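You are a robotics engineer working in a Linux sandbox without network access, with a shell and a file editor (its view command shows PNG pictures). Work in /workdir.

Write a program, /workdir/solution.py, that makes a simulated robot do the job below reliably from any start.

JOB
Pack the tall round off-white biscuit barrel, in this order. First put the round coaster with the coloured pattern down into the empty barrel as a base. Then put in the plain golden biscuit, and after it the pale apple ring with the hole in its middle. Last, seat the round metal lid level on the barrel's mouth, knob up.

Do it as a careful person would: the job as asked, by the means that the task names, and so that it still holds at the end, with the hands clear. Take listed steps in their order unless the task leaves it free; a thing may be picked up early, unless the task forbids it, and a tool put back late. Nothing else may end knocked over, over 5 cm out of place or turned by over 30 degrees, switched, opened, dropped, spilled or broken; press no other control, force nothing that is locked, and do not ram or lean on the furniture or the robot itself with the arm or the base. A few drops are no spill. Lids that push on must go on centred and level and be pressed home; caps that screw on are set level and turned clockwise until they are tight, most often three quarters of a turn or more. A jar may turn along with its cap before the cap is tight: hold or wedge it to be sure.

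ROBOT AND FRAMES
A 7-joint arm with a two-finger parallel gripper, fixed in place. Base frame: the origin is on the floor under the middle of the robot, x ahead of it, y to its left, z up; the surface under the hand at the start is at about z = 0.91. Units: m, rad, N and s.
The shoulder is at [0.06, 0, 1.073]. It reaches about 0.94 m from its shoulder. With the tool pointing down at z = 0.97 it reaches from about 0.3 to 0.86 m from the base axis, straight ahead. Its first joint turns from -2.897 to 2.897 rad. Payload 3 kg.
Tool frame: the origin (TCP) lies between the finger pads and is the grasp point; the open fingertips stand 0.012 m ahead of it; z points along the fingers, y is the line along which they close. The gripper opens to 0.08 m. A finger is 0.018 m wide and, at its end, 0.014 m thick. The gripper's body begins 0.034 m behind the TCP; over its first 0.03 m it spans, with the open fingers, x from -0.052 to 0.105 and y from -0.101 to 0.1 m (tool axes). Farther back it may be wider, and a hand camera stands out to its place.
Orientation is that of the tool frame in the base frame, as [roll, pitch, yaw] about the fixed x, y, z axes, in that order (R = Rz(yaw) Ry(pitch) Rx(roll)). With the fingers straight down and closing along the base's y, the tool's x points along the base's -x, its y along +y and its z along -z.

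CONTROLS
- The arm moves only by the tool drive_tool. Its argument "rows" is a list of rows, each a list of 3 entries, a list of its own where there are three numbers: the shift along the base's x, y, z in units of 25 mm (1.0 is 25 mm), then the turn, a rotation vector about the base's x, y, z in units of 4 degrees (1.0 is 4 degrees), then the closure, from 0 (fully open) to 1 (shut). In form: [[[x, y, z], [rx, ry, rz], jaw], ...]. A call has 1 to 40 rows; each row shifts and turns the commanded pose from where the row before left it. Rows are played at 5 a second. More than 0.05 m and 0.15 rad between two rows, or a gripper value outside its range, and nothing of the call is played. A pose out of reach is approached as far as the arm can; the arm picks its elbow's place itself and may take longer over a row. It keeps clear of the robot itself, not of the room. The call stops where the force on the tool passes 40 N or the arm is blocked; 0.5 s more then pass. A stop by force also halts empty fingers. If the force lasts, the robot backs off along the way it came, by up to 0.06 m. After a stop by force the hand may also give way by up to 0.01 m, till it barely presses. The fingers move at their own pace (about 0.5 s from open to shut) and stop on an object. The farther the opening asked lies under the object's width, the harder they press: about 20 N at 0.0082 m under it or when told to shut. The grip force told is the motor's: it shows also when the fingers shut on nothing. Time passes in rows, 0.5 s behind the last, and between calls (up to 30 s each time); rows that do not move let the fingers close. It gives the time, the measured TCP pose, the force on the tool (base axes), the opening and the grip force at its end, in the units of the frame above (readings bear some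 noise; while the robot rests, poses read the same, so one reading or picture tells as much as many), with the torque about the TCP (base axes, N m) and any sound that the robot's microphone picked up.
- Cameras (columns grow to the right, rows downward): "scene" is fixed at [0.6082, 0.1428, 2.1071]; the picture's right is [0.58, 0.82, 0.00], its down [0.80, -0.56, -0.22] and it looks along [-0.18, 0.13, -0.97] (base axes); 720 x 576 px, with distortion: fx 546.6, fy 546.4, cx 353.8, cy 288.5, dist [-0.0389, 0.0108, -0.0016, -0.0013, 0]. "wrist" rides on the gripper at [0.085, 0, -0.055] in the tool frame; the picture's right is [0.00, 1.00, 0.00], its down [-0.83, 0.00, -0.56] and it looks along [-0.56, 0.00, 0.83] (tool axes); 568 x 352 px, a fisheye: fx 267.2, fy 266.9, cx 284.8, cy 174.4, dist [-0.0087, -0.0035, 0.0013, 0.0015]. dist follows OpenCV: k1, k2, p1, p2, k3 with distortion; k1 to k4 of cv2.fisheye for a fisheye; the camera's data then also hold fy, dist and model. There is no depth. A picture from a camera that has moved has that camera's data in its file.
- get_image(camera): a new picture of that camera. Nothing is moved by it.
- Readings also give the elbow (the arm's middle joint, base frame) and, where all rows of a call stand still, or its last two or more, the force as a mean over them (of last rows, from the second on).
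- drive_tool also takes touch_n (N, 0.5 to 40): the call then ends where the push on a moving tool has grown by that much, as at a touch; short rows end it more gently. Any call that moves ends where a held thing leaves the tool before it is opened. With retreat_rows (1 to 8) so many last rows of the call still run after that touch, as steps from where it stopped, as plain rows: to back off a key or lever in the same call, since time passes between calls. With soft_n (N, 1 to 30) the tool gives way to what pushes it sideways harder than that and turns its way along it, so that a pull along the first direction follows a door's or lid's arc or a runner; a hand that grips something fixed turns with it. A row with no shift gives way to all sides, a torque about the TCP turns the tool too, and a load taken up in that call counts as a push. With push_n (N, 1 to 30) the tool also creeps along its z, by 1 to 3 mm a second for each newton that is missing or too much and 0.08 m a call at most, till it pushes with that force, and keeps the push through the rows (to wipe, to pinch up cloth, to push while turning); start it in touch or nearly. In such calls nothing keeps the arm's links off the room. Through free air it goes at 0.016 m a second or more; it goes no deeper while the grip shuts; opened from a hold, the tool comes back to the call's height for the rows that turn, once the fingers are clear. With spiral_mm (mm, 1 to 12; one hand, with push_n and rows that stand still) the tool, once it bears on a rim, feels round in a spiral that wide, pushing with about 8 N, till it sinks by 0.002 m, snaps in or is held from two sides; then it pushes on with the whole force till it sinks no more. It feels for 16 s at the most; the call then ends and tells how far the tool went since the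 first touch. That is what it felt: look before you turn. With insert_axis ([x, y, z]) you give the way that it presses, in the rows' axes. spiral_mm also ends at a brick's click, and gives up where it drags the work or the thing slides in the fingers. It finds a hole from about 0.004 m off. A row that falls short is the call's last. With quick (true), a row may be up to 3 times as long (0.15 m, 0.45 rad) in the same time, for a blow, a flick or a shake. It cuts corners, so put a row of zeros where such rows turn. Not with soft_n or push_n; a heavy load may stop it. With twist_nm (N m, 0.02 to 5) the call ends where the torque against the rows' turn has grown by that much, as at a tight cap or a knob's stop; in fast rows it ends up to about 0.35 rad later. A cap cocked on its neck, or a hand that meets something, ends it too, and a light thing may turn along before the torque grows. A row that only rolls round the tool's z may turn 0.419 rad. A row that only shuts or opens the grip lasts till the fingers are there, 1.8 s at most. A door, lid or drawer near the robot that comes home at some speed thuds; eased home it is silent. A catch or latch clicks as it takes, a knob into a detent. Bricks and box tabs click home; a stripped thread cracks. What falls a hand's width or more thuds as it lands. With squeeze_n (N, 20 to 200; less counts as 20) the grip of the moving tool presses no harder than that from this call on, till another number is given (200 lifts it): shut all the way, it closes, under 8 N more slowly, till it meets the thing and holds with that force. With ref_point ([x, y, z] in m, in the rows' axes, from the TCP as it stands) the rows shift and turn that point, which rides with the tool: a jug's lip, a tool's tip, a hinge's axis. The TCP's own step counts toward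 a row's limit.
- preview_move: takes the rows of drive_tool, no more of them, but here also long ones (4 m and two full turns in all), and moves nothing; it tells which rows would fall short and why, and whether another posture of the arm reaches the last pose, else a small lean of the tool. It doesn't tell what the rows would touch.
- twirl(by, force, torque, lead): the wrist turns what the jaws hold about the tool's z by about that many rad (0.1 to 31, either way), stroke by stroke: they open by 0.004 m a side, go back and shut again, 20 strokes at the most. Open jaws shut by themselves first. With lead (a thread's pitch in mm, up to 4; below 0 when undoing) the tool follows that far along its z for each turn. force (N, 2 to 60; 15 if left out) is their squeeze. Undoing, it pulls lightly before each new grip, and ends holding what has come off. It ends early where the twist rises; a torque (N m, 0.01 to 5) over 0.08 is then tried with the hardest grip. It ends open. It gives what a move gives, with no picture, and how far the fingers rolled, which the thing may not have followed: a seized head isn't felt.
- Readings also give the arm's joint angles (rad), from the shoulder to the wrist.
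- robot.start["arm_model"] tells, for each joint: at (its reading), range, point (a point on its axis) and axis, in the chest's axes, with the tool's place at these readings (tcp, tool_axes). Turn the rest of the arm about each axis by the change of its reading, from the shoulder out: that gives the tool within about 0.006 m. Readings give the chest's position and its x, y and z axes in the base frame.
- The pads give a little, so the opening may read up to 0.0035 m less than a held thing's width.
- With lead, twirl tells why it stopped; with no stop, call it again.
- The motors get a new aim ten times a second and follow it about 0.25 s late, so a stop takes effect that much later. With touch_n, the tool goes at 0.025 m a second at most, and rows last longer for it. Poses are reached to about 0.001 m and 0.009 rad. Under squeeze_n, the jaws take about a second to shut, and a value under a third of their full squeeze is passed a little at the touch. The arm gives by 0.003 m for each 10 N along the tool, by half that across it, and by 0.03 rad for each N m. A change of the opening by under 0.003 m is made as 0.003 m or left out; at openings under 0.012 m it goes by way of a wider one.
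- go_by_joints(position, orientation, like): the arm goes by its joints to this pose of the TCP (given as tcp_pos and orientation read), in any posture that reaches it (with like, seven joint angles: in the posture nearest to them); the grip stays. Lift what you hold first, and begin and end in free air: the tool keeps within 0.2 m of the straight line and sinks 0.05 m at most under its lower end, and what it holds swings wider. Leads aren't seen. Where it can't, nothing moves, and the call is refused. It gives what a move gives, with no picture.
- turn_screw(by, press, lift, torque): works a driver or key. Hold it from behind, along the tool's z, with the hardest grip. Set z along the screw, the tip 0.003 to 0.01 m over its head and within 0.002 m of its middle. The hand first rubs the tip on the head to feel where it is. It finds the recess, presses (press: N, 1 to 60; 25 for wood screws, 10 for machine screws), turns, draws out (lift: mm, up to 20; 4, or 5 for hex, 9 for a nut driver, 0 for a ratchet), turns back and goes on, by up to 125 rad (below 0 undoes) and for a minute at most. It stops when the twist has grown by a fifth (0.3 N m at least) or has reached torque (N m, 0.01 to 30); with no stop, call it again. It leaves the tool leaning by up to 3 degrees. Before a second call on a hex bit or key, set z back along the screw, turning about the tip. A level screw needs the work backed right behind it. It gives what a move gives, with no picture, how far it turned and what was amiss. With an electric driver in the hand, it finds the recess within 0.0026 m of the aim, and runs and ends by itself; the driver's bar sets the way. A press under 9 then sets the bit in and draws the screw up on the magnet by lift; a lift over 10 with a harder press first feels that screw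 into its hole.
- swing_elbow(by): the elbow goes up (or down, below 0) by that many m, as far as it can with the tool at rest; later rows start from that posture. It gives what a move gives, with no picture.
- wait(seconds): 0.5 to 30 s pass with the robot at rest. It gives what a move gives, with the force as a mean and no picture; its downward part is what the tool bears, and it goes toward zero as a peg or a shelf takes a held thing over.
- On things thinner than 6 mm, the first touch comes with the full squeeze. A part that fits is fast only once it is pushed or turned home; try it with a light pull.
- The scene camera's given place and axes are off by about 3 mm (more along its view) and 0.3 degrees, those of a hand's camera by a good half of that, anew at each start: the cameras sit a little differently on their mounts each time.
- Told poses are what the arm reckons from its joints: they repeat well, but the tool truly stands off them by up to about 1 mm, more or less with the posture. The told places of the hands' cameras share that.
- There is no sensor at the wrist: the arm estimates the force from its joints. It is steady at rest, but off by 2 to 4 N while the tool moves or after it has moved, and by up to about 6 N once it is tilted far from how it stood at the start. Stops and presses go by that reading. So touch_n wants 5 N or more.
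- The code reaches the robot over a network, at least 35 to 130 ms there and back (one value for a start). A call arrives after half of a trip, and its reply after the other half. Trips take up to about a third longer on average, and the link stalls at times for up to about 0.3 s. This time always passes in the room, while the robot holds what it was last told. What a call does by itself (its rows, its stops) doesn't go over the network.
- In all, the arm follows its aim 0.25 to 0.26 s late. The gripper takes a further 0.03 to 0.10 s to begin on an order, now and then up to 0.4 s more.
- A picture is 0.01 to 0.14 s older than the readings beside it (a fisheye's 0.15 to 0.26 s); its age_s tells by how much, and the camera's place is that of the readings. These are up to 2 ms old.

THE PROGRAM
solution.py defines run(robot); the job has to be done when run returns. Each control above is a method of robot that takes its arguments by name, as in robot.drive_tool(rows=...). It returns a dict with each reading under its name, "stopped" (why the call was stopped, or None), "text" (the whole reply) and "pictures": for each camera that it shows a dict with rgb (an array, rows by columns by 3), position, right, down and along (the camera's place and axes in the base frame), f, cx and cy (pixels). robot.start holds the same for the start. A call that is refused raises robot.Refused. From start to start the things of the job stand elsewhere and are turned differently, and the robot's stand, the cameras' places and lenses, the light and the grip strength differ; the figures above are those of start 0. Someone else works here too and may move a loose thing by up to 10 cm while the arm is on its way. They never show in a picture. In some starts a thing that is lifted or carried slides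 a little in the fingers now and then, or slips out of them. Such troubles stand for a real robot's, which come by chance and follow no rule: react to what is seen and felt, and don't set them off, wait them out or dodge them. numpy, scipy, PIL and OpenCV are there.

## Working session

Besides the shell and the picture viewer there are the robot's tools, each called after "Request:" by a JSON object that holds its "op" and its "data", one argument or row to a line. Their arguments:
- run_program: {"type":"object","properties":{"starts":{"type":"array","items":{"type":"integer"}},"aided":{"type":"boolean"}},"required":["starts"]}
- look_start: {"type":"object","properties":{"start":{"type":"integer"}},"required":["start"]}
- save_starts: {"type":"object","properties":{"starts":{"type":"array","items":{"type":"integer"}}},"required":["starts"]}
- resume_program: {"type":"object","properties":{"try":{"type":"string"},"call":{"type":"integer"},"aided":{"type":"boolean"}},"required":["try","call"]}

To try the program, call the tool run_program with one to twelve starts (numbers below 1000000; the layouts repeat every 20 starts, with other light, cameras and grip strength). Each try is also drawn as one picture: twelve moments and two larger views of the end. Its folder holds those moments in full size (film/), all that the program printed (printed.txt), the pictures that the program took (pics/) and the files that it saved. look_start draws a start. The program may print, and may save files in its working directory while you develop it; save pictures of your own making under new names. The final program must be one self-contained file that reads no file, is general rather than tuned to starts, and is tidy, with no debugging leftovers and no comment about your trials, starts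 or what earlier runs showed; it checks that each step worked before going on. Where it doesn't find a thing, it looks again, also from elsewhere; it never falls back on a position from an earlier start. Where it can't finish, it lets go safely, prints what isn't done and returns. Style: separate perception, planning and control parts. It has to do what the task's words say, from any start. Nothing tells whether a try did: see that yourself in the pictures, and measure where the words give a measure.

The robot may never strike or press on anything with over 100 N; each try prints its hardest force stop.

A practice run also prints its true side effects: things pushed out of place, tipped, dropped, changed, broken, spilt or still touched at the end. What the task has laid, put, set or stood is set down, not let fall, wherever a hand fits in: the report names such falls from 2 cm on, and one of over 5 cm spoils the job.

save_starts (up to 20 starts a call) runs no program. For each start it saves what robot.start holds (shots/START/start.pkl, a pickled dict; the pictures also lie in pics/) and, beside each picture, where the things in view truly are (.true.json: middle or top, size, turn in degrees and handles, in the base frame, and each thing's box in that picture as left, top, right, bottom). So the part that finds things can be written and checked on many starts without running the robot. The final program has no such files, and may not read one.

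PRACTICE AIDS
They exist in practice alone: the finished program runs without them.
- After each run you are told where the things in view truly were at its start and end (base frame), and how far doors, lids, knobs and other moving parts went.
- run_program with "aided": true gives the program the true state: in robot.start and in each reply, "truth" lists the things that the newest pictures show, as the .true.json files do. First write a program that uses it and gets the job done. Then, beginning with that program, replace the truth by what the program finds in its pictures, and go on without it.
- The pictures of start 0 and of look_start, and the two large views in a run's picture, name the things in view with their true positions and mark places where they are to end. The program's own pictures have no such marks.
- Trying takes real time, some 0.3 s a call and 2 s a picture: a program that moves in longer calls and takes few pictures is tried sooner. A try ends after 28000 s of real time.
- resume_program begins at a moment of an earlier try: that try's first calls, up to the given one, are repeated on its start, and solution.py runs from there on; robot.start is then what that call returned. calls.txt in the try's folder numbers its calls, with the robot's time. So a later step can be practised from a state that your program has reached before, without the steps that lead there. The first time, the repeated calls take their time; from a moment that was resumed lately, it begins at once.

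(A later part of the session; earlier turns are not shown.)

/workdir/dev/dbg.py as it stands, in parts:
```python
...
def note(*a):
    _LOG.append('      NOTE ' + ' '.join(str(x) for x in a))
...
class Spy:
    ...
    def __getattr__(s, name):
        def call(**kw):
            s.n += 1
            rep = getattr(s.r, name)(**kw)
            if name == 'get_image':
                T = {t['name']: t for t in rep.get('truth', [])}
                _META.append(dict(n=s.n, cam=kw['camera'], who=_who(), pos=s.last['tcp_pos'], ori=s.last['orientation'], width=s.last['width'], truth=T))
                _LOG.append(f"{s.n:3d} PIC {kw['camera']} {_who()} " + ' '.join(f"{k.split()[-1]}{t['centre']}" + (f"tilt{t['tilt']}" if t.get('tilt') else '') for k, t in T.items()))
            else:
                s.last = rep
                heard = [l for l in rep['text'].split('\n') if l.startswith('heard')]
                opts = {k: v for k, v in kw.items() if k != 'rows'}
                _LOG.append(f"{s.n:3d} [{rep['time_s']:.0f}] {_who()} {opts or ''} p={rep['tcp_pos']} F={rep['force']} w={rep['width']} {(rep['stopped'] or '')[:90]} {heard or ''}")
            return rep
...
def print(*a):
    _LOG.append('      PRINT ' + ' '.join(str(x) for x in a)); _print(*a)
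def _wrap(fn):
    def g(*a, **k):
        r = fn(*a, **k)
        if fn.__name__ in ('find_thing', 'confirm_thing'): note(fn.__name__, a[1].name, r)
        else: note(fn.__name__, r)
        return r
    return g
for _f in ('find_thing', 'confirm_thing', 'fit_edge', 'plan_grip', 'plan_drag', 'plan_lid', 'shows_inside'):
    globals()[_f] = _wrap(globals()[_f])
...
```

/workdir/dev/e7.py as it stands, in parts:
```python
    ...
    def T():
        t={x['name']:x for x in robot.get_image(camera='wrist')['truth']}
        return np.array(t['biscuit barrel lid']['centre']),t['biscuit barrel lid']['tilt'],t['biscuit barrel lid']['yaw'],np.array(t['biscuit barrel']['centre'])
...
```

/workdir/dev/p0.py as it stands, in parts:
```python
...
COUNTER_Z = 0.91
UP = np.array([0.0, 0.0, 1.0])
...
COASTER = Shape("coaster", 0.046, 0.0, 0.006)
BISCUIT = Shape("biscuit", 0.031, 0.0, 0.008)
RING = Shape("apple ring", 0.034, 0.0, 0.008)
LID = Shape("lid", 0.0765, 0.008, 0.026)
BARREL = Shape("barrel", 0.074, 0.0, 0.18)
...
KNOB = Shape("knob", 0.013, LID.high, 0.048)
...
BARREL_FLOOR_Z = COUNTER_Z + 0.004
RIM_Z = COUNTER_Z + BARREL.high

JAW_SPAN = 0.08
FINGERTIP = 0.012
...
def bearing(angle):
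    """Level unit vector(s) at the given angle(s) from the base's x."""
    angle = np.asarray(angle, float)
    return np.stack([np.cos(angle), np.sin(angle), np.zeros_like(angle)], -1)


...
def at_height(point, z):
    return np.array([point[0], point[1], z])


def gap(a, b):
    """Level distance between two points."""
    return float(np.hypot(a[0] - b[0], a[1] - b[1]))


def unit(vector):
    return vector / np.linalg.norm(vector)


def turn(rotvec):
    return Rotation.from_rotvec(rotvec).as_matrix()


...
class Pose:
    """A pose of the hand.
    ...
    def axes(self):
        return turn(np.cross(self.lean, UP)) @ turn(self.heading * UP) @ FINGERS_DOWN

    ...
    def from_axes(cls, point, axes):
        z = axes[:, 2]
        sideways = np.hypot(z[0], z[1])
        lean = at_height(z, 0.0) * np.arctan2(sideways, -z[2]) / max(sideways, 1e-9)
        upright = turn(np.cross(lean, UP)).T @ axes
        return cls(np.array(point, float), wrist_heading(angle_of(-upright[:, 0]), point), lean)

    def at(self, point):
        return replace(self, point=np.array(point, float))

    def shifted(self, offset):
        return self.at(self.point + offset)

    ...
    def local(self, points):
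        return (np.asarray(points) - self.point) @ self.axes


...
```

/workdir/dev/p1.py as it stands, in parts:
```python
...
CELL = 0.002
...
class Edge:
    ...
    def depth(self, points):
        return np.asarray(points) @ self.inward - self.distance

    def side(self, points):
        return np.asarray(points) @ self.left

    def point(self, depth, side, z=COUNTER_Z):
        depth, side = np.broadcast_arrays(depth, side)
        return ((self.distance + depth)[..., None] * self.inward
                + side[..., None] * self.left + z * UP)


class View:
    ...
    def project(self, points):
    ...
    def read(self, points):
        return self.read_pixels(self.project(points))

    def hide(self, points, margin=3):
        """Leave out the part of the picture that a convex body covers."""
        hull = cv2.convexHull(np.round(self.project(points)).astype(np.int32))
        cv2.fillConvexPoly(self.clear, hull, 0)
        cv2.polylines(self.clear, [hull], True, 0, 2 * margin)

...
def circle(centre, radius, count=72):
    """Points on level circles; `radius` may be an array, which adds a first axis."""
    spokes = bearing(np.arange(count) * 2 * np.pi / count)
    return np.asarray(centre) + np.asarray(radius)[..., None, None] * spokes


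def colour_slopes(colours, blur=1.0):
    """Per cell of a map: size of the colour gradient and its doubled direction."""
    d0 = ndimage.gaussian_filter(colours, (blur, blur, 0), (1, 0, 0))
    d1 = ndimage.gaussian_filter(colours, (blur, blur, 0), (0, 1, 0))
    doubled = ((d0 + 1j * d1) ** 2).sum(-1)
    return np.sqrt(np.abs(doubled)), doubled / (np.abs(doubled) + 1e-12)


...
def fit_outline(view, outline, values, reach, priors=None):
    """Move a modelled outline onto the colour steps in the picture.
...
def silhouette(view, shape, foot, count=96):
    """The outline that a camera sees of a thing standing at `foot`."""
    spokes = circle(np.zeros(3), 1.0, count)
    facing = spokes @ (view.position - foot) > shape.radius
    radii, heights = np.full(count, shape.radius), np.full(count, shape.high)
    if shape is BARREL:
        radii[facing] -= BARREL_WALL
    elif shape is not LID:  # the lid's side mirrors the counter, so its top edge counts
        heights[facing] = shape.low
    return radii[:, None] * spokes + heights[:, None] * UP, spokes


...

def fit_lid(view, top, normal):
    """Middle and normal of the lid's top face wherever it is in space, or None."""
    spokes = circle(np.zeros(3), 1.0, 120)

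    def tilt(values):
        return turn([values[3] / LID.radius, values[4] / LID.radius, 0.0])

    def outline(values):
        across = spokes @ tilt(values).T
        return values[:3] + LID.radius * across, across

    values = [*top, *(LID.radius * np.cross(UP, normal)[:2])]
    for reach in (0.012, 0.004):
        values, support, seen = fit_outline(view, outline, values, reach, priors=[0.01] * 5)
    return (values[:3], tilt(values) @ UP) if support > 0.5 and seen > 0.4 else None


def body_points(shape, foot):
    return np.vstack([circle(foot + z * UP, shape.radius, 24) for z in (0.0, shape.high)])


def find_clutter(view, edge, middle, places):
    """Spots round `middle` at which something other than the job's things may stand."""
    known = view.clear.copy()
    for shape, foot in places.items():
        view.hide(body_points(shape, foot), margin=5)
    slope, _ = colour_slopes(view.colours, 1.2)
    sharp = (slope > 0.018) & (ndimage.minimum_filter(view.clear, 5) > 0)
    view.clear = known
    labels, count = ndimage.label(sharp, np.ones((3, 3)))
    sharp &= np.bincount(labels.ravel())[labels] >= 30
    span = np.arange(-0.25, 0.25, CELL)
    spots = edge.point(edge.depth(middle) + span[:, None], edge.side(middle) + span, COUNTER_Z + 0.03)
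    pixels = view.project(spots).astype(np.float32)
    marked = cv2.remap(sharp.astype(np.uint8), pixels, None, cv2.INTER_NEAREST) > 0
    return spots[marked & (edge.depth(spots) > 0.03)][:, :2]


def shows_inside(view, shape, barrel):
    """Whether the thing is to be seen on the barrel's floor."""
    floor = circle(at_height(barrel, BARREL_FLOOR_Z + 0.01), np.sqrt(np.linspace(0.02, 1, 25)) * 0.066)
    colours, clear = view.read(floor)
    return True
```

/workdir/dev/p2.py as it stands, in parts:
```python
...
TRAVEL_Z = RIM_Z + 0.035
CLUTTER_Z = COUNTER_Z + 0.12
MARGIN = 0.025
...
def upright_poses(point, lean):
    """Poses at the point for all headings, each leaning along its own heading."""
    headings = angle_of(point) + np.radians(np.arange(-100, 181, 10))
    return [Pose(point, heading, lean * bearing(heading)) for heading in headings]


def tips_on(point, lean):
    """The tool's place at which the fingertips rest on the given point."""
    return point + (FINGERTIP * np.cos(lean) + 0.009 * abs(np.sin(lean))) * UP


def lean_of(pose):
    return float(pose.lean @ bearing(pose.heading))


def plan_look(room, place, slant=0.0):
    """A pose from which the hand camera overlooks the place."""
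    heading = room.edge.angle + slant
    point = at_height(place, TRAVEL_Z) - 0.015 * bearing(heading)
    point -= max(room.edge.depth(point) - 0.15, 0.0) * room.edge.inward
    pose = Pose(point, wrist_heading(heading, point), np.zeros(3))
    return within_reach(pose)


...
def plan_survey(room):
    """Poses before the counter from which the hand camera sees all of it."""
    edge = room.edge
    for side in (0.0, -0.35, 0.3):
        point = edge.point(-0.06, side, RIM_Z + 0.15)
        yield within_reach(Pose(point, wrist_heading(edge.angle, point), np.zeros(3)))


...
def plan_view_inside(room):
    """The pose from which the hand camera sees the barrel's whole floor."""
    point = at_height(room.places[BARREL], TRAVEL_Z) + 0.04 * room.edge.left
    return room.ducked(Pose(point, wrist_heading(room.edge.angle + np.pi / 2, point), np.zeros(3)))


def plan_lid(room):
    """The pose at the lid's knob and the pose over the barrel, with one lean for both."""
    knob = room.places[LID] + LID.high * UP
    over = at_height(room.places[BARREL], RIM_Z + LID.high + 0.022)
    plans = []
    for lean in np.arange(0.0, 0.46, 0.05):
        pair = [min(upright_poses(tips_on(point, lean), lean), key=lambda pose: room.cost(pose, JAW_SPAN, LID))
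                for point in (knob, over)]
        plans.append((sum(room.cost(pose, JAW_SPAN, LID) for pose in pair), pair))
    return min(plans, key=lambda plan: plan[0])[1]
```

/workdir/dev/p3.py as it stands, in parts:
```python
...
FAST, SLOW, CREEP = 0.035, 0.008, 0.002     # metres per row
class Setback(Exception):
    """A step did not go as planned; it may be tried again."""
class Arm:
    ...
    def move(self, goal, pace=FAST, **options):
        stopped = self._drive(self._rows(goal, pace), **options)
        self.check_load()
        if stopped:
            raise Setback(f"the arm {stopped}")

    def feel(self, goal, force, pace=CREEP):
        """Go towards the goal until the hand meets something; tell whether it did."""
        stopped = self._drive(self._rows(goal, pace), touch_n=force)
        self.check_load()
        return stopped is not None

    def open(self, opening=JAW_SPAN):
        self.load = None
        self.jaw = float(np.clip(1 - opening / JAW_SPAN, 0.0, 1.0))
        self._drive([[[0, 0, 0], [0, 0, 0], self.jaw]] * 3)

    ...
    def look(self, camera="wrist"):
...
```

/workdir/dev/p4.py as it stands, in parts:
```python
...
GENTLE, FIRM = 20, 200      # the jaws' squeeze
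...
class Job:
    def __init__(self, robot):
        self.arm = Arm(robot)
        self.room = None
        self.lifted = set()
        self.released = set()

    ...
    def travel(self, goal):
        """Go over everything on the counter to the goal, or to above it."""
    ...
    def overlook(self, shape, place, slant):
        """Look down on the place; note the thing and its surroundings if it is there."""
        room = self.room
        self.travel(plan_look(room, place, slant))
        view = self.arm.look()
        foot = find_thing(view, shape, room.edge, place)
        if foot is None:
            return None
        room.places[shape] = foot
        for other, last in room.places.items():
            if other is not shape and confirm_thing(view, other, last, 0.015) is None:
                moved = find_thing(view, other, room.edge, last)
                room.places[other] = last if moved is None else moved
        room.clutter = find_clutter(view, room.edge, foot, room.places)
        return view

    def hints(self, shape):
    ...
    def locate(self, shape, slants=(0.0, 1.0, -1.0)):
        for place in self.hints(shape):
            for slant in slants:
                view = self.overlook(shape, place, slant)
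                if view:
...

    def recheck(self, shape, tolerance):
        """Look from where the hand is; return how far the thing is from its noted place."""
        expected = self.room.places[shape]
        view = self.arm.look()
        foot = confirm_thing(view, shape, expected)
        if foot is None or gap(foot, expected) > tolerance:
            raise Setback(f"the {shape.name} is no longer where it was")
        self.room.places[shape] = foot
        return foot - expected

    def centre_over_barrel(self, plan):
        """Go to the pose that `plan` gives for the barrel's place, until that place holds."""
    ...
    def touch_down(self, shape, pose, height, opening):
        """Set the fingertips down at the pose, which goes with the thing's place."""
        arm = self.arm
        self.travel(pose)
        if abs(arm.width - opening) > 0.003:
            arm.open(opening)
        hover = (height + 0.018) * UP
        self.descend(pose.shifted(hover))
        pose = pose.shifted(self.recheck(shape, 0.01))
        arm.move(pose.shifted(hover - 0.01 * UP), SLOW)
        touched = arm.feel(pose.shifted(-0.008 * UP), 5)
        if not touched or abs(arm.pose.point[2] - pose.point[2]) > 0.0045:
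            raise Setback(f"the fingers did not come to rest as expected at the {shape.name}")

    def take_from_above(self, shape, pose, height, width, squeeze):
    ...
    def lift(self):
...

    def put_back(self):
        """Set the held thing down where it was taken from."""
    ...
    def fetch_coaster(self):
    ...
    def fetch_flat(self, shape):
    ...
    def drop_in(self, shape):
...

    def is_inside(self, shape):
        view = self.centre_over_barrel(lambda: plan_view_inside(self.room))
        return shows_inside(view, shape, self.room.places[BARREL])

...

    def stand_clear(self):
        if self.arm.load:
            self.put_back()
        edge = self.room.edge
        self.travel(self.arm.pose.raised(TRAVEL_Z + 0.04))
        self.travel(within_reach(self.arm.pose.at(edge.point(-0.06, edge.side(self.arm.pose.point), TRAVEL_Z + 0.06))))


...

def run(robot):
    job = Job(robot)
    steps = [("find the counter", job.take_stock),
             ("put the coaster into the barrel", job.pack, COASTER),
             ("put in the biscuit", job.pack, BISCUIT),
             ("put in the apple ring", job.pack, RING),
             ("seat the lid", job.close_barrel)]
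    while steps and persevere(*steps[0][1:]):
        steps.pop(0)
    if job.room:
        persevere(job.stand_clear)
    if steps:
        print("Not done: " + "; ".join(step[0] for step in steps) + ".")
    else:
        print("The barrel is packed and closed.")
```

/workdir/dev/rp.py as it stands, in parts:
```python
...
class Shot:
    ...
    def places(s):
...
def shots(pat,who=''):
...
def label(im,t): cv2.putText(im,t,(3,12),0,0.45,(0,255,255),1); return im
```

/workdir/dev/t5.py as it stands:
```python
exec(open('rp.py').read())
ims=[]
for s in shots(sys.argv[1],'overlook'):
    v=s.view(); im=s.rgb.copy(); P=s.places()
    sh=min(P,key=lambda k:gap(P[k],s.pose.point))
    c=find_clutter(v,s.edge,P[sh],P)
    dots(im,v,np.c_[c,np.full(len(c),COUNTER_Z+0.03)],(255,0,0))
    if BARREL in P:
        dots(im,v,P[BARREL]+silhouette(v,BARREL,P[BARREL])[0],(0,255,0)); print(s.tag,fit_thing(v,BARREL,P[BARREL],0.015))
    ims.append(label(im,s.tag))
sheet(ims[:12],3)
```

Request:
{"op": "resume_program", "data": {
  "try": "runs/012_start1",
  "call": 124,
  "aided": true
}}

```text
start 1: the program ran to its end; ended at 322 s after 98 calls; force stops 0; side effects: biscuit barrel lid is still touched; picture: runs/013_start1/film.png
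truly, at the start (base frame, m): coaster middle [0.601, 0.208, 0.913], turned 140.0 degrees; biscuit barrel middle [0.686, 0.016, 1.0], turned 7.0 degrees; biscuit middle [0.519, 0.358, 0.914], turned 14.0 degrees; apple ring middle [0.526, -0.29, 0.914], turned -136.0 degrees; biscuit barrel lid middle [0.618, -0.466, 0.934], turned -41.0 degrees
truly, at the end (base frame, m): biscuit barrel middle [0.685, 0.019, 1.0], turned 7.0 degrees; biscuit barrel lid middle [0.686, 0.019, 1.122], turned -8.0 degrees; lid middle [0.95, 0.065, 1.054], turned -90.0 degrees; lid middle [0.95, -0.04, 1.054], turned -90.0 degrees; lid middle [0.95, 0.17, 1.054], turned -90.0 degrees; kettle lid middle [0.904, -0.214, 1.125], turned to -0.0 degrees (shut 0.0, open 82.0); kettle middle [0.895, -0.187, 1.024], turned 110.0 degrees; screw-top storage jar middle [0.95, 0.17, 0.984], turned -90.0 degrees; kettle base middle [0.906, -0.217, 0.921], turned 110.0 degrees; bread tin lid middle [0.83, 0.37, 1.007], turned -55.0 degrees; bread tin middle [0.83, 0.37, 0.957], turned -55.0 degrees; top alcove drawer middle [0.694, -0.238, 0.781], slid to 0.0 (shut 0.0, open 0.4)
truly, parts that move: top alcove drawer slides from 0 (shut) to 400 (open) mm: 0 at the start, 0 to 0 on the way, 0 at the end; kettle lid turns from 0 (shut) to 82 (open) degrees: -0 at the start, -0 to -0 on the way, -0 at the end; kettle switch turns from 0 (shut) to 14 (open) degrees: 0 at the start, 0 to 0 on the way, 0 at the end; corner cupboard door turns from 0 (shut) to 82 (open) degrees: 0 at the start, 0 to 0 on the way, 0 at the end; toaster lever slides from 0 (shut) to 70 (open) mm: -0 at the start, -0 to -0 on the way, -0 at the end; middle alcove drawer slides from 0 (shut) to 400 (open) mm: 0 at the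 start, 0 to 0 on the way, 0 at the end
(0, 0) real [0. 0.] first 0.3 second 0.3 lid z 1.106 tilt 0 -9.0 barrel moved [0. 0.] rel [1. 0.] 0.0243
(1, 0) real [ 1. -1.] first 3.9 second 3.6 lid z 1.11 tilt 3 -9.0 barrel moved [2. 0.] rel [-1. -1.] 0.0243
(-1, 0) real [0. 1.] first 0.4 second 0.4 lid z 1.106 tilt 0 -9.0 barrel moved [0. 0.] rel [0. 1.] 0.0243
(0, 2) real [0. 2.] first -0.1 second -0.1 lid z 1.106 tilt 0 -9.0 barrel moved [0. 1.] rel [0. 1.] 0.0243
(0, -2) real [ 0. -2.] first 7.8 second 6.1 lid z 1.112 tilt 3 -9.0 barrel moved [0. 0.] rel [ 0. -3.] 0.0247
(2, 0) real [2. 0.] first 5.7 second 5.0 lid z 1.111 tilt 4 -9.0 barrel moved [1. 1.] rel [ 2. -1.] 0.0243
(-2, 0) real [-2.  1.] first 0.1 second -0.2 lid z 1.106 tilt 0 -9.0 barrel moved [-1.  0.] rel [-1.  0.] 0.0243
(0, 3) real [0. 3.] first 7.9 second 6.2 lid z 1.112 tilt 3 -9.0 barrel moved [1. 0.] rel [-1.  3.] 0.0247
(-3, 0) real [-3.  0.] first 6.0 second 5.0 lid z 1.111 tilt 4 -9.0 barrel moved [-1.  0.] rel [-2.  0.] 0.0243
(0, -4) real [ 0. -4.] first 7.9 second 6.5 lid z 1.113 tilt 2 -9.0 barrel moved [ 0. -1.] rel [-1. -3.] 0.0247
(4, 0) real [4. 1.] first 6.3 second 6.1 lid z 1.112 tilt 3 -9.0 barrel moved [2. 1.] rel [2. 0.] 0.0247
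(0, 6) real [0. 6.] first 8.1 second 7.0 lid z 1.113 tilt 2 -9.0 barrel moved [0. 1.] rel [1. 5.] 0.0247
(-6, 0) real [-6.  0.] first 7.3 second 6.2 lid z 1.112 tilt 5 -9.0 barrel moved [-1.  0.] rel [-5.  0.] 0.0247
(0, 0) real [0. 0.] first 0.2 second 0.2 lid z 1.106 tilt 0 -8.0 barrel moved [0. 0.] rel [1. 0.] 0.0247
```

```bash
cd /workdir/dev; python3 - <<'E'
def sub(f,a,b):
    s=open(f).read(); assert s.count(a)==1,(f,a,s.count(a)); open(f,'w').write(s.replace(a,b))
def between(f,a,b,new):
    s=open(f).read(); i=s.index(a); j=s.index(b,i) if b else len(s); open(f,'w').write(s[:i]+new+s[j:])
sub('p1.py','''    elif shape is not LID:  # the lid's side mirrors the counter, so its top edge counts
''','''    elif shape in (BISCUIT, RING):  # of one colour, so that the side counts too
''')
between('p1.py','def fit_lid(','def body_points','''class LidGauge:
    """Measures the lid's top face in space: its middle and its normal.

    One picture of the lid lying level at a known place takes out the camera's errors.
    """

    def __init__(self, view, pose, top):
        self.held = np.array([pose.local(top), UP @ pose.axes])
        self.bias = np.zeros((2, 3))
        fit = self.measure(view, pose)
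        if fit is not None:
            self.bias = (fit - [top, UP]) @ pose.axes
            self.held -= self.bias

    def measure(self, view, pose, guess=None):
        """The lid near the guess, or near where it last was in the hand; or None."""
        offset = np.array([pose.point, np.zeros(3)])
        top, normal = self.held @ pose.axes.T + offset if guess is None else guess
        spokes = circle(np.zeros(3), 1.0, 120)

        def tilt(values):
            return turn([values[3] / LID.radius, values[4] / LID.radius, 0.0])

        def outline(values):
            across = spokes @ tilt(values).T
            return values[:3] + LID.radius * across, across

        values = [*top, *(LID.radius * np.cross(UP, normal)[:2])]
        for reach in (0.012, 0.004):
            values, support, seen = fit_outline(view, outline, values, reach, priors=[0.01] * 5)
        if support < 0.5 or seen < 0.4:
            return None
        fit = np.array([values[:3], tilt(values) @ UP]) - self.bias @ pose.axes.T
        self.held = (fit - offset) @ pose.axes
        return fit


''')
between('p1.py','def find_clutter(',None,'''def find_clutter(view, edge, middle, places):
    """Spots round `middle` at which something other than the job's things may stand.

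    Bodies have sharp outlines; the counter and the shadows on it have none.
    """
    clear = view.clear.copy()
    for shape, foot in places.items():
        view.hide(body_points(shape, foot + 0.002 * UP), margin=6)
    sharp = colour_slopes(view.colours, 1.2)[0] - colour_slopes(view.colours, 3.0)[0] > 0.008
    sharp &= ndimage.minimum_filter(view.clear, 5) > 0
    view.clear = clear
    labels, _ = ndimage.label(sharp, np.ones((3, 3)))
    sharp &= np.bincount(labels.ravel())[labels] >= 25
    span = np.arange(-0.25, 0.25, CELL)
    spots = edge.point(edge.depth(middle) + span[:, None], edge.side(middle) + span, COUNTER_Z + 0.03)
    marked = cv2.remap(sharp.astype(np.uint8), view.project(spots).astype(np.float32), None, cv2.INTER_NEAREST)
    return spots[(marked > 0) & (edge.depth(spots) > 0.03)][:, :2]


def barrel_floor(view, barrel):
    """Colours of the barrel's floor on a grid, and which of them are in view."""
    span = np.arange(-0.064, 0.065, CELL)
    x, y = np.meshgrid(span, span)
    colours, clear = view.read(at_height(barrel, BARREL_FLOOR_Z + 0.01) + np.dstack([x, y, 0 * x]))
    return ndimage.gaussian_filter(colours, (1, 1, 0)), clear & (np.hypot(x, y) < span[-1])


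def changed_area(before, after):
    """The area of the barrel's floor that looks different in the two readings."""
    seen = before[1] & after[1]
    if not seen.any():
        return 0.0
    change = (after[0] - before[0])[seen]
    change -= np.median(change, axis=0)
    return float((np.linalg.norm(change, axis=1) > 0.15).sum()) * CELL ** 2


''')
sub('p2.py',"CLUTTER_Z =","LOOK_Z = RIM_Z + 0.14\nCLUTTER_Z =")
sub('p2.py',"point = at_height(place, TRAVEL_Z) - 0.015 * bearing(heading)","point = at_height(place, LOOK_Z) - 0.02 * bearing(heading)")
sub('p2.py',"RIM_Z + 0.15)\n        yield","LOOK_Z + 0.04)\n        yield")
between('p2.py','def plan_lid(',None,'''def plan_lid(room, leans=np.arange(0.0, 0.46, 0.05)):
    """The pose at the lid's knob and the pose over the barrel, with one lean for both."""
    def cost(pose):
        return room.cost(pose, JAW_SPAN, LID)

    tops = room.places[LID] + LID.high * UP, at_height(room.places[BARREL], RIM_Z + LID.high + 0.026)
    plans = [[min(upright_poses(tips_on(top, lean), lean), key=cost) for top in tops] for lean in leans]
    return min(plans, key=lambda plan: sum(map(cost, plan)))


def plan_seat(pose, lid, middle):
    """The pose in which the held lid lies level on the rim round `middle`."""
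    top, normal = lid
    levelling = turn(np.cross(normal, UP))
    return Pose.from_axes(at_height(middle, SEATED_TOP_Z) - levelling @ (top - pose.point), levelling @ pose.axes)


''')
sub('p0.py',"RIM_Z = COUNTER_Z + BARREL.high\n","RIM_Z = COUNTER_Z + BARREL.high\nSEATED_TOP_Z = RIM_Z + LID.high - LID.low\n")
sub('p4.py',"        self.lifted = set()","        self.floor = None\n        self.lifted = set()")
between('p4.py','    def is_inside(','    def stand_clear','''    def read_floor(self):
        view = self.centre_over_barrel(lambda: plan_view_inside(self.room))
        return barrel_floor(view, self.room.places[BARREL])

    def has_arrived(self, shape):
        """Whether the barrel's floor shows something new of about the thing's size."""
        floor = self.read_floor()
        if changed_area(self.floor, floor) < 0.3 * np.pi * shape.radius ** 2:
            return False
        self.floor = floor
        self.room.places.pop(shape, None)
        return True

    def pack(self, shape):
        if not self.arm.load:
            if self.floor is None:
                self.floor = self.read_floor()
            if shape in self.lifted and self.has_arrived(shape):
                return
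            try:
                self.fetch_coaster() if shape is COASTER else self.fetch_flat(shape)
            except Missing:
                if shape not in self.released:
                    raise
                print(f"The {shape.name} was let go inside the barrel and is nowhere else.")
                self.floor = None
                return
        self.drop_in(shape)
        if not self.has_arrived(shape):
            raise Setback(f"the {shape.name} does not show inside the barrel")

    # ---- the lid -------------------------------------------------------------

    def gauge_lid(self, gauge, guess=None):
        lid = gauge.measure(self.arm.look(), self.arm.pose, guess)
        if lid is None:
            raise Setback("the lid is not where it should be")
        return lid

    def seat_lid(self, gauge):
        """Lower the lid into the mouth. Where it rides on the rim, it tilts the way to go."""
        arm, aim = self.arm, self.room.places[BARREL]
        for _ in range(5):
            seat = plan_seat(arm.pose, self.gauge_lid(gauge), aim)
            arm.move(seat.shifted(0.016 * UP), SLOW)
            arm.feel(seat.shifted(-0.008 * UP), 6)
            arm.feel(arm.pose.shifted(-0.01 * UP), 12)
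            lid = self.gauge_lid(gauge)
            if is_seated(lid):
                return
            arm.move(arm.pose.shifted(0.014 * UP), SLOW)
            aim = aim + 0.0016 * unit(at_height(lid[1], 0.0))
        raise Setback("the lid does not sink into the barrel's mouth")

    def close_barrel(self):
        arm, room = self.arm, self.room
        if arm.load:
            self.put_back()
        if LID not in room.places:
            self.locate(LID)
        _, over = plan_lid(room)
        self.centre_over_barrel(lambda: over.at(at_height(room.places[BARREL], over.point[2])))
        barrel = room.places[BARREL]
        self.locate(LID)
        knob, _ = plan_lid(room, [lean_of(over)])
        self.take_from_above(LID, knob, KNOB.high - KNOB.low, 2 * KNOB.radius, FIRM)
        view = self.recheck(LID, 0.008)
        gauge = LidGauge(view, arm.pose, room.places[LID] + LID.high * UP)
        self.lift()
        self.travel(over.at(at_height(barrel, over.point[2])))
        self.seat_lid(gauge)
        arm.open()
        arm.move(arm.pose.shifted(-0.035 * arm.pose.axes[:, 2]), SLOW)
        if not is_seated(self.gauge_lid(gauge, (at_height(barrel, SEATED_TOP_Z), UP))):
            raise Setback("the lid does not lie level on the barrel")

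''')
sub('p4.py','''        """Look from where the hand is; return how far the thing is from its noted place."""''','''        """Make sure, from where the hand is, that the thing is still at its noted place."""''')
sub('p4.py',"        return foot - expected\n","        return view\n")
sub('p4.py',"        pose = pose.shifted(self.recheck(shape, 0.01))\n","        planned = self.room.places[shape]\n        self.recheck(shape, 0.01)\n        pose = pose.shifted(self.room.places[shape] - planned)\n")
sub('p1.py',"def body_points(",'''def is_seated(lid):
    top, normal = lid
    return abs(top[2] - SEATED_TOP_Z) < 0.003 and gap(normal, UP) < np.radians(1.5)


def body_points(''')
sub('dbg.py',"'plan_lid', 'shows_inside'):","'plan_lid', 'changed_area'):")
sub('dbg.py',"def run(robot):","LidGauge.measure = _wrap(LidGauge.measure)\ndef run(robot):")
sub('dbg.py',"if fn.__name__ in ('find_thing', 'confirm_thing'): note(fn.__name__, a[1].name, r)","if fn.__name__ in ('find_thing', 'confirm_thing'): note(fn.__name__, a[1].name, r)\n        elif fn.__name__ == 'measure': note('gauge', None if r is None else r.ravel())")
sub('dbg.py',"for k, t in T.items()))","for k, t in T.items() if k in ('coaster', 'biscuit', 'apple ring', 'biscuit barrel', 'biscuit barrel lid')))")
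E
./build.sh; python3 t5.py '012*' >/dev/null; cat > t7.py <<'E'
exec(open('rp.py').read())
prev=None
for s in shots('012*','is_inside'):
    f=barrel_floor(s.view(),s.foot(BARREL))
    if prev: print(changed_area(prev,f)/(np.pi*.032**2))
    prev=f
E
python3 t7.py
```

```text
1.4734266215929372
1.7904931097838226
```

Request:
{"op": "run_program", "data": {
  "starts": [4,7,15,10],
  "aided": true
}}

```text
start 4: the program ran to its end; ended at 273 s after 167 calls; force stops 0; side effects: none; picture: runs/014_start4/film.png
truly, at the start (base frame, m): coaster middle [0.542, 0.135, 0.913], turned -40.0 degrees; biscuit barrel middle [0.657, -0.095, 1.0], turned 12.0 degrees; biscuit middle [0.611, 0.267, 0.914], turned 136.0 degrees; apple ring middle [0.699, -0.231, 0.914], turned 88.0 degrees; biscuit barrel lid middle [0.55, -0.51, 0.934], turned 97.0 degrees
truly, at the end (base frame, m): coaster middle [0.498, 0.136, 0.913], turned -41.0 degrees; biscuit barrel middle [0.721, -0.083, 1.0], turned 13.0 degrees; biscuit middle [0.611, 0.267, 0.914], turned 136.0 degrees; apple ring middle [0.699, -0.231, 0.914], turned 88.0 degrees; biscuit barrel lid middle [0.55, -0.51, 0.934], turned 97.0 degrees; bowl middle [0.61, 0.4, 0.958], turned 0.0 degrees
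truly, parts that move: kettle lid turns from 0 (shut) to 82 (open) degrees: -0 at the start, -0 to -0 on the way, -0 at the end; kettle switch turns from 0 (shut) to 14 (open) degrees: 0 at the start, 0 to 0 on the way, 0 at the end; top alcove drawer slides from 0 (shut) to 400 (open) mm: 0 at the start, 0 to 0 on the way, 0 at the end; corner cupboard door turns from 0 (shut) to 82 (open) degrees: 0 at the start, 0 to 0 on the way, 0 at the end
Setback: the coaster is no longer where it was.
Setback: the coaster is no longer where it was.
Setback: the coaster is no longer where it was.
Setback: the coaster is no longer where it was.
Setback: the coaster is no longer where it was.
Setback: the coaster is no longer where it was.
Not done: put the coaster into the barrel; put in the biscuit; put in the apple ring; seat the lid.

start 7: the program ran to its end; ended at 495 s after 302 calls; force stops 0; side effects: biscuit barrel was pushed out of place; biscuit barrel lid was dropped, not set down; picture: runs/014_start7/film.png
truly, at the start (base frame, m): coaster middle [0.359, 0.521, 0.913], turned -144.0 degrees; biscuit barrel middle [0.616, 0.373, 1.0], turned -42.0 degrees; biscuit middle [0.286, 0.592, 0.914], turned -49.0 degrees; apple ring middle [0.441, 0.437, 0.914], turned -35.0 degrees; biscuit barrel lid middle [0.9, 0.095, 0.934], turned 104.0 degrees
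truly, at the end (base frame, m): coaster middle [0.744, 0.212, 0.917], turned 4.0 degrees; biscuit barrel middle [0.75, 0.233, 1.0], turned -25.0 degrees; biscuit middle [0.756, 0.231, 0.924], turned -53.0 degrees; apple ring middle [0.751, 0.234, 0.932], turned -16.0 degrees; biscuit barrel lid middle [0.92, 0.073, 0.934], turned 109.0 degrees; toaster lever middle [1.038, 0.263, 1.031], slid to -0.0 (shut 0.0, open 0.07)
truly, parts that move: kettle lid turns from 0 (shut) to 82 (open) degrees: -0 at the start, -0 to -0 on the way, -0 at the end; top alcove drawer slides from 0 (shut) to 400 (open) mm: 0 at the start, 0 to 0 on the way, 0 at the end; kettle switch turns from 0 (shut) to 14 (open) degrees: 0 at the start, 0 to 0 on the way, 0 at the end; toaster lever slides from 0 (shut) to 70 (open) mm: -0 at the start, -0 to -0 on the way, -0 at the end; corner cupboard door turns from 0 (shut) to 82 (open) degrees: 0 at the start, 0 to 0 on the way, 0 at the end; middle alcove drawer slides from 0 (shut) to 400 (open) mm: 0 at the start, 0 to 0 on the way, 0 at the end; kettle base socket switch turns from 0 (shut) to 50 (open) degrees: 50 at the start, 50 to 50 on the way, 50 at the end; toaster cancel button slides from 0 (shut) to 2 (open) mm: -0 at the start, -0 to -0 on the way, -0 at the end
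Setback: the coaster slipped out of the fingers.
Setback: the arm stopped in row 11: the force on the tool changed by as much as was asked; the commanded pose now lies on the row's line, as far along as the tool got.
Setback: the arm stopped in row 11: the force on the tool changed by as much as was asked; the commanded pose now lies on the row's line, as far along as the tool got.
Setback: the barrel is no longer where it was.
Setback: the lid is no longer where it was.
Setback: the lid is not where it should be.
Setback: the lid slipped out of the fingers.
Setback: the lid is no longer where it was.
Setback: the lid is no longer where it was.
Setback: the lid is no longer where it was.
Not done: seat the lid.

start 15: the program ran to its end; ended at 346 s after 224 calls; force stops 0; side effects: none; picture: runs/014_start15/film.png
truly, at the start (base frame, m): coaster middle [0.291, 0.654, 0.913], turned -133.0 degrees; biscuit barrel middle [0.465, 0.498, 1.0], turned 135.0 degrees; biscuit middle [0.184, 0.707, 0.914], turned 161.0 degrees; apple ring middle [0.58, 0.355, 0.914], turned 33.0 degrees; biscuit barrel lid middle [0.673, 0.221, 0.934], turned 152.0 degrees
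truly, at the end (base frame, m): coaster middle [0.45, 0.483, 0.917], turned -102.0 degrees; biscuit barrel middle [0.465, 0.498, 1.0], turned 135.0 degrees; biscuit middle [0.302, 0.619, 0.914], turned 148.0 degrees; apple ring middle [0.462, 0.49, 0.924], turned -14.0 degrees; biscuit barrel lid middle [0.673, 0.221, 0.934], turned 152.0 degrees; toaster lever middle [0.932, 0.298, 1.031], slid to -0.0 (shut 0.0, open 0.07)
truly, parts that move: kettle lid turns from 0 (shut) to 82 (open) degrees: -0 at the start, -0 to -0 on the way, -0 at the end; kettle switch turns from 0 (shut) to 14 (open) degrees: 0 at the start, 0 to 0 on the way, 0 at the end; corner cupboard door turns from 0 (shut) to 82 (open) degrees: 0 at the start, 0 to 0 on the way, 0 at the end; top alcove drawer slides from 0 (shut) to 400 (open) mm: 0 at the start, 0 to 0 on the way, 0 at the end; toaster lever slides from 0 (shut) to 70 (open) mm: -0 at the start, -0 to -0 on the way, -0 at the end; middle alcove drawer slides from 0 (shut) to 400 (open) mm: 0 at the start, 0 to 0 on the way, 0 at the end
Setback: the coaster is no longer where it was.
Setback: the biscuit slipped out of the fingers.
Setback: the apple ring is no longer where it was.
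Setback: the lid is no longer where it was.
Setback: the lid is no longer where it was.
Setback: the lid is no longer where it was.
Setback: the lid is no longer where it was.
Setback: the lid is no longer where it was.
Setback: the lid is no longer where it was.
Not done: seat the lid.

start 10: the program ran to its end; ended at 153 s after 95 calls; force stops 0; side effects: none; picture: runs/014_start10/film.png
truly, at the start (base frame, m): coaster middle [0.333, 0.443, 0.913], turned 59.0 degrees; biscuit barrel middle [0.492, 0.515, 1.0], turned -118.0 degrees; biscuit middle [0.161, 0.564, 0.914], turned 139.0 degrees; apple ring middle [0.459, 0.278, 0.914], turned -2.0 degrees; biscuit barrel lid middle [0.638, 0.191, 0.934], turned -116.0 degrees
truly, at the end (base frame, m): coaster middle [0.258, 0.437, 0.913], turned 59.0 degrees; biscuit barrel middle [0.492, 0.515, 1.0], turned -118.0 degrees; biscuit middle [0.161, 0.564, 0.914], turned 139.0 degrees; apple ring middle [0.459, 0.278, 0.914], turned -2.0 degrees; biscuit barrel lid middle [0.638, 0.191, 0.934], turned -116.0 degrees; bowl middle [0.113, 0.75, 0.958], turned 45.0 degrees
truly, parts that move: kettle lid turns from 0 (shut) to 82 (open) degrees: -0 at the start, -0 to -0 on the way, -0 at the end; kettle switch turns from 0 (shut) to 14 (open) degrees: 0 at the start, 0 to 0 on the way, 0 at the end; top alcove drawer slides from 0 (shut) to 400 (open) mm: 0 at the start, 0 to 0 on the way, 0 at the end
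Setback: the coaster is no longer where it was.
Setback: the coaster is no longer where it was.
Setback: the coaster is no longer where it was.
Setback: the coaster is no longer where it was.
Setback: the coaster is no longer where it was.
Setback: the coaster is no longer where it was.
Not done: put the coaster into the barrel; put in the biscuit; put in the apple ring; seat the lid.
```

```bash
cd /workdir; cat > dev/lg.sh <<'E'
#!/bin/bash
# compact log of calls FROM..TO: lg.sh run from to [all]
python3 - "$@" <<'P'
import sys,re
run=sys.argv[1]; a=int(sys.argv[2]); b=int(sys.argv[3]); full=len(sys.argv)>4
n=0; last={}
for l in open(run+'/log.txt'):
    l=l.rstrip(); m=re.match(r' *(\d+) ',l)
    if m: n=int(m.group(1))
    if ' PIC ' in l:
        ts=re.findall(r'(\w+)(\[[^\]]*\](?:tilt\d+)?)',l); ch=[k+v.replace(' ','') for k,v in ts if last.get(k)!=v]; last.update(ts)
        w=l.split(); l=f"{n} PIC{'' if w[2]=='wrist' else ' scene'} {'>'.join(w[3].split('>')[-3:-1])} "+' '.join(ch)
    elif m:
        if not full and not ('stopped' in l or 'heard' in l or '>grip' in l): continue
        l=re.sub(r'\S*>(\w+>\w+) ',r'\1 ',l,1); l=re.sub(r'the force on the tool changed.*?(\[.heard.*|$)',r'TOUCH \1',l)
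    elif not full and ' None' in l and ('confirm_thing' in l): continue
    if a<=n<=b: print(re.sub(r' +',' ',l.replace('array','').replace('np.float64','').replace('NOTE ','').replace('_thing',''))[:190])
P
E
bash dev/lg.sh runs/014_start7 95 302 | grep -v 'find .* None'
```

```text
97 PIC touch_down>recheck 
 confirm coaster [0.5148 0.3317 0.91 ]
 99 [186] touch_down>feel {'touch_n': 5} p=[0.5259, 0.3434, 0.9282] F=[0.5, 0.1, 0.2] w=0.0158 stopped in row 7: TOUCH 
100 PIC perch_coaster>recheck 
 confirm coaster [0.5147 0.3316 0.91 ]
106 PIC locate>overlook coaster[0.51,0.329,0.913]
 find coaster [0.5131 0.3301 0.91 ]
 confirm apple ring [0.4449 0.4375 0.91 ]
 confirm barrel [0.713 0.3642 0.91 ]
111 PIC fetch_coaster>recheck 
 confirm coaster [0.5172 0.3341 0.91 ]
114 [210] fetch_coaster>grip {'squeeze_n': 200} p=[0.4766, 0.323, 0.9171] F=[2.7, 0.2, 2.7] w=0.0059
119 PIC drop_in>centre_over_barrel coaster[0.724,0.373,1.158]tilt65
 confirm barrel [0.7144 0.3638 0.91 ]
122 PIC drop_in>recheck coaster[0.726,0.375,1.052]tilt75
 confirm barrel [0.7137 0.3635 0.91 ]
123 [226] drop_in>open p=[0.7267, 0.3631, 1.0836] F=[0.4, 1.4, -0.2] w=0.031 ['heard: thud']
127 PIC read_floor>centre_over_barrel coaster[0.697,0.346,0.917]
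 confirm barrel [0.7135 0.3635 0.91 ]
 changed_area 0.005379999999999999
130 PIC locate>overlook 
 find biscuit [0.2886 0.5904 0.91 ]
 confirm apple ring [0.4427 0.4372 0.91 ]
 confirm barrel [0.7099 0.3682 0.91 ]
 plan_grip Pose(point=([0.2886, 0.5904, 0.922 ]), heading=(1.1161508794944341), lean=([0., 0., 0.]))
136 PIC touch_down>recheck 
 confirm biscuit [0.2882 0.5902 0.91 ]
138 [250] touch_down>feel {'touch_n': 5} p=[0.2878, 0.5904, 0.9223] F=[0.3, -0.1, 0.6] w=0.0795 stopped in row 12: TOUCH 
140 PIC take_from_above>recheck 
 confirm biscuit [0.288 0.5899 0.91 ]
141 [254] take_from_above>grip {'squeeze_n': 20} p=[0.2881, 0.5904, 0.9233] F=[-0.1, 0.3, -0.1] w=0.0604
146 PIC drop_in>centre_over_barrel biscuit[0.714,0.364,1.117]
 confirm barrel [0.7117 0.3624 0.91 ]
149 PIC drop_in>recheck biscuit[0.712,0.364,1.05]
 confirm barrel [0.7129 0.3606 0.91 ]
150 [268] drop_in>open p=[0.7116, 0.363, 1.0591] F=[0.3, -0.1, -0.1] w=0.0686 ['heard: thud']
154 PIC read_floor>centre_over_barrel biscuit[0.713,0.364,0.924]
 confirm barrel [0.7134 0.3636 0.91 ]
 changed_area 0.004576
157 PIC locate>overlook 
 find apple ring [0.4429 0.4349 0.91 ]
 confirm lid [0.8995 0.0953 0.91 ]
 confirm barrel [0.71 0.3664 0.91 ]
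 plan_grip Pose(point=([0.4429, 0.4349, 0.922 ]), heading=(0.7762823545217518), lean=([0., 0., 0.]))
163 PIC touch_down>recheck 
 confirm apple ring [0.4425 0.4351 0.91 ]
165 [294] touch_down>feel {'touch_n': 5} p=[0.4426, 0.4349, 0.9224] F=[1.2, 0.7, 1.5] w=0.0799 stopped in row 10: TOUCH 
167 PIC take_from_above>recheck 
 confirm apple ring [0.442 0.4349 0.91 ]
168 [297] take_from_above>grip {'squeeze_n': 20} p=[0.4426, 0.4349, 0.924] F=[-0.2, 0.3, 0.9] w=0.0637
173 PIC drop_in>centre_over_barrel ring[0.714,0.364,1.115]tilt1
 find barrel [0.7144 0.3611 0.91 ]
176 PIC drop_in>recheck ring[0.715,0.362,1.049]
 PRINT Setback: the barrel is no longer where it was.
180 PIC drop_in>centre_over_barrel ring[0.716,0.362,1.115]
 confirm barrel [0.712 0.3619 0.91 ]
183 PIC drop_in>recheck ring[0.712,0.363,1.05]
 confirm barrel [0.7131 0.3603 0.91 ]
184 [316] drop_in>open p=[0.7116, 0.3617, 1.0605] F=[-0.4, -0.1, 0.7] w=0.0709 ['heard: thud']
188 PIC read_floor>centre_over_barrel ring[0.709,0.368,0.932]
 confirm barrel [0.7141 0.3646 0.91 ]
190 PIC read_floor>centre_over_barrel 
 confirm barrel [0.7138 0.3637 0.91 ]
 changed_area 0.00528
 plan_lid [Pose(point=([0.8955, 0.0967, 0.9506]), heading=(0.10752809408926318), lean=([0.3977, 0.0429, 0. ])), Pose(point=([0.7138, 0.3637, 1.1566]), heading=(0.47126005420491485), lean=([0
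193 PIC close_barrel>centre_over_barrel 
 find barrel [0.7126 0.3626 0.91 ]
196 PIC locate>overlook 
 find lid [0.8974 0.0899 0.91 ]
 confirm barrel [0.7139 0.3552 0.91 ]
 plan_lid [Pose(point=([0.8974, 0.0899, 0.9506]), heading=(0.09982319116452819), lean=([0.398 , 0.0399, 0. ])), Pose(point=([0.7126, 0.3626, 1.1566]), heading=(0.47068002705764456), lean=([0
202 PIC touch_down>recheck 
 confirm lid [0.9017 0.0937 0.91 ]
204 [349] touch_down>feel {'touch_n': 5} p=[0.9016, 0.0948, 0.951] F=[1.1, 1.6, 0.8] w=0.0799 stopped in row 19: TOUCH 
206 PIC take_from_above>recheck 
 confirm lid [0.9009 0.0943 0.91 ]
207 [352] take_from_above>grip {'squeeze_n': 200} p=[0.9014, 0.0947, 0.9515] F=[0.1, 1.4, 0.8] w=0.0248
208 PIC close_barrel>recheck 
 PRINT Setback: the lid is no longer where it was.
 plan_lid [Pose(point=([0.9009, 0.0943, 0.9506]), heading=(0.10430671579672543), lean=([0.3978, 0.0416, 0. ])), Pose(point=([0.7126, 0.3626, 1.1566]), heading=(0.47068002705764456), lean=([0
217 PIC close_barrel>centre_over_barrel lid[0.9,0.094,0.934]
 confirm barrel [0.7125 0.3634 0.91 ]
220 PIC locate>overlook 
 find lid [0.903 0.0947 0.91 ]
 confirm barrel [0.7134 0.3582 0.91 ]
 plan_lid [Pose(point=([0.903 , 0.0947, 0.9506]), heading=(0.10444361661154515), lean=([0.3978, 0.0417, 0. ])), Pose(point=([0.7125, 0.3634, 1.1566]), heading=(0.47166759021535143), lean=([0
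225 PIC touch_down>recheck 
 confirm lid [0.902 0.0932 0.91 ]
227 [391] touch_down>feel {'touch_n': 5} p=[0.9018, 0.093, 0.9512] F=[0.4, 1.0, 0.8] w=0.0795 stopped in row 18: TOUCH 
229 PIC take_from_above>recheck 
 confirm lid [0.901 0.0933 0.91 ]
230 [394] take_from_above>grip {'squeeze_n': 200} p=[0.9019, 0.0931, 0.9517] F=[1.4, -0.3, -0.4] w=0.0248
231 PIC close_barrel>recheck lid[0.9,0.093,0.934]
 confirm lid [0.9012 0.092 0.91 ]
 gauge [ 0.9029 0.0916 0.9347 -0.0046 0.0033 1. ]
236 PIC seat_lid>gauge_lid lid[0.71,0.363,1.126]tilt1
 gauge [ 0.7096 0.3627 1.1434 -0.1358 -0.137 0.9806]
238 [403] seat_lid>feel {'touch_n': 6} p=[0.7153, 0.3661, 1.1405] F=[-1.0, 0.9, 1.2] w=0.0238 stopped in row 4: TOUCH 
239 [405] seat_lid>feel {'touch_n': 12} p=[0.7154, 0.3659, 1.1405] F=[1.1, 1.8, 1.8] w=0.0238 stopped in row 6: TOUCH 
240 PIC seat_lid>gauge_lid coaster[0.698,0.345,0.917] barrel[0.712,0.363,1.0] biscuit[0.713,0.363,0.924] ring[0.71,0.367,0.932] lid[0.713,0.363,1.111]tilt4
 gauge [ 0.7124 0.3621 1.1294 -0.1828 -0.1099 0.9755]
242 PIC seat_lid>gauge_lid barrel[0.713,0.363,1.0] biscuit[0.714,0.363,0.924] lid[0.713,0.363,1.124]tilt4
 gauge [ 0.7129 0.3625 1.1428 -0.2218 -0.119 0.9661]
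244 [409] seat_lid>feel {'touch_n': 6} p=[0.7165, 0.3659, 1.1348] F=[1.7, -0.9, 0.2] w=0.0238 stopped in row 4: TOUCH 
245 [411] seat_lid>feel {'touch_n': 12} p=[0.716, 0.366, 1.1348] F=[0.9, -0.5, -0.4] w=0.0238 stopped in row 6: TOUCH 
246 PIC seat_lid>gauge_lid coaster[0.697,0.344,0.917] barrel[0.711,0.362,1.0] biscuit[0.712,0.363,0.924] ring[0.709,0.366,0.932] lid[0.711,0.363,1.106]
 gauge [ 0.7 0.3567 1.1252 -0.5243 -0.214 0.8197]
248 PIC seat_lid>gauge_lid coaster[0.697,0.345,0.917] barrel[0.711,0.363,1.0] ring[0.709,0.367,0.932] lid[0.711,0.363,1.108]
 gauge None
 PRINT Setback: the lid is not where it should be.
250 [416] travel>move p=[0.8987, 0.0933, 1.1498] F=[1.0, 1.3, -0.1] w=0.0 stopped in row 10: the held thing left the tool; the commanded pose is now the measured on ['heard: thud']
 PRINT Setback: the lid slipped out of the fingers.
 plan_lid [Pose(point=([0.9012, 0.092 , 0.9506]), heading=(0.10177982579876656), lean=([0.3979, 0.0406, 0. ])), Pose(point=([0.7125, 0.3634, 1.1566]), heading=(0.47166759021535143), lean=([0
254 PIC close_barrel>centre_over_barrel coaster[0.768,0.186,0.917] barrel[0.775,0.207,1.0] biscuit[0.782,0.203,0.924] ring[0.777,0.207,0.932] lid[0.92,0.073,0.934]
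257 PIC locate>hints 
258 PIC scene locate>hints 
 find barrel [0.7712 0.2062 0.91 ]
260 PIC locate>overlook 
 find barrel [0.7763 0.2066 0.91 ]
 find lid [0.9229 0.0707 0.91 ]
262 PIC close_barrel>centre_over_barrel 
 confirm barrel [0.7763 0.2063 0.91 ]
265 PIC locate>overlook 
 find lid [0.9181 0.0692 0.91 ]
 confirm barrel [0.7763 0.2038 0.91 ]
 plan_lid [Pose(point=([0.9181, 0.0692, 0.9506]), heading=(0.5988488347224574), lean=([0.3304, 0.2255, 0. ])), Pose(point=([0.7763, 0.2063, 1.1566]), heading=(0.2597812983043404), lean=([0.3
270 PIC touch_down>recheck 
 PRINT Setback: the lid is no longer where it was.
 plan_lid [Pose(point=([0.9181, 0.0692, 0.9507]), heading=(0.5988488347224574), lean=([0.3717, 0.2537, 0. ])), Pose(point=([0.7763, 0.2063, 1.1567]), heading=(0.2597812983043404), lean=([0.4
274 PIC close_barrel>centre_over_barrel coaster[0.744,0.212,0.917] barrel[0.75,0.233,1.0] biscuit[0.756,0.231,0.924] ring[0.751,0.234,0.932]
 find barrel [0.7522 0.2308 0.91 ]
276 PIC close_barrel>centre_over_barrel 
 confirm barrel [0.7506 0.2317 0.91 ]
279 PIC locate>overlook 
 find lid [0.9211 0.0688 0.91 ]
 confirm barrel [0.7524 0.2297 0.91 ]
 plan_lid [Pose(point=([0.9211, 0.0688, 0.9507]), heading=(0.5981005290933209), lean=([0.3719, 0.2534, 0. ])), Pose(point=([0.7506, 0.2317, 1.1567]), heading=(0.29934201535100347), lean=([0.
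284 PIC touch_down>recheck 
 PRINT Setback: the lid is no longer where it was.
 plan_lid [Pose(point=([0.9211, 0.0688, 0.9507]), heading=(0.5981005290933209), lean=([0.3719, 0.2534, 0. ])), Pose(point=([0.7506, 0.2317, 1.1567]), heading=(0.29934201535100347), lean=([0.
288 PIC close_barrel>centre_over_barrel 
 confirm barrel [0.7501 0.2313 0.91 ]
291 PIC locate>overlook 
 find lid [0.9212 0.0702 0.91 ]
 confirm barrel [0.7532 0.2305 0.91 ]
 plan_lid [Pose(point=([0.9212, 0.0702, 0.9507]), heading=(0.5996142808970375), lean=([0.3715, 0.2539, 0. ])), Pose(point=([0.7501, 0.2313, 1.1567]), heading=(0.29912440212269176), lean=([0.
296 PIC touch_down>recheck 
 PRINT Setback: the lid is no longer where it was.
 PRINT Not done: seat the lid.<stdin>:12: DeprecationWarning: 'count' is passed as positional argument
```

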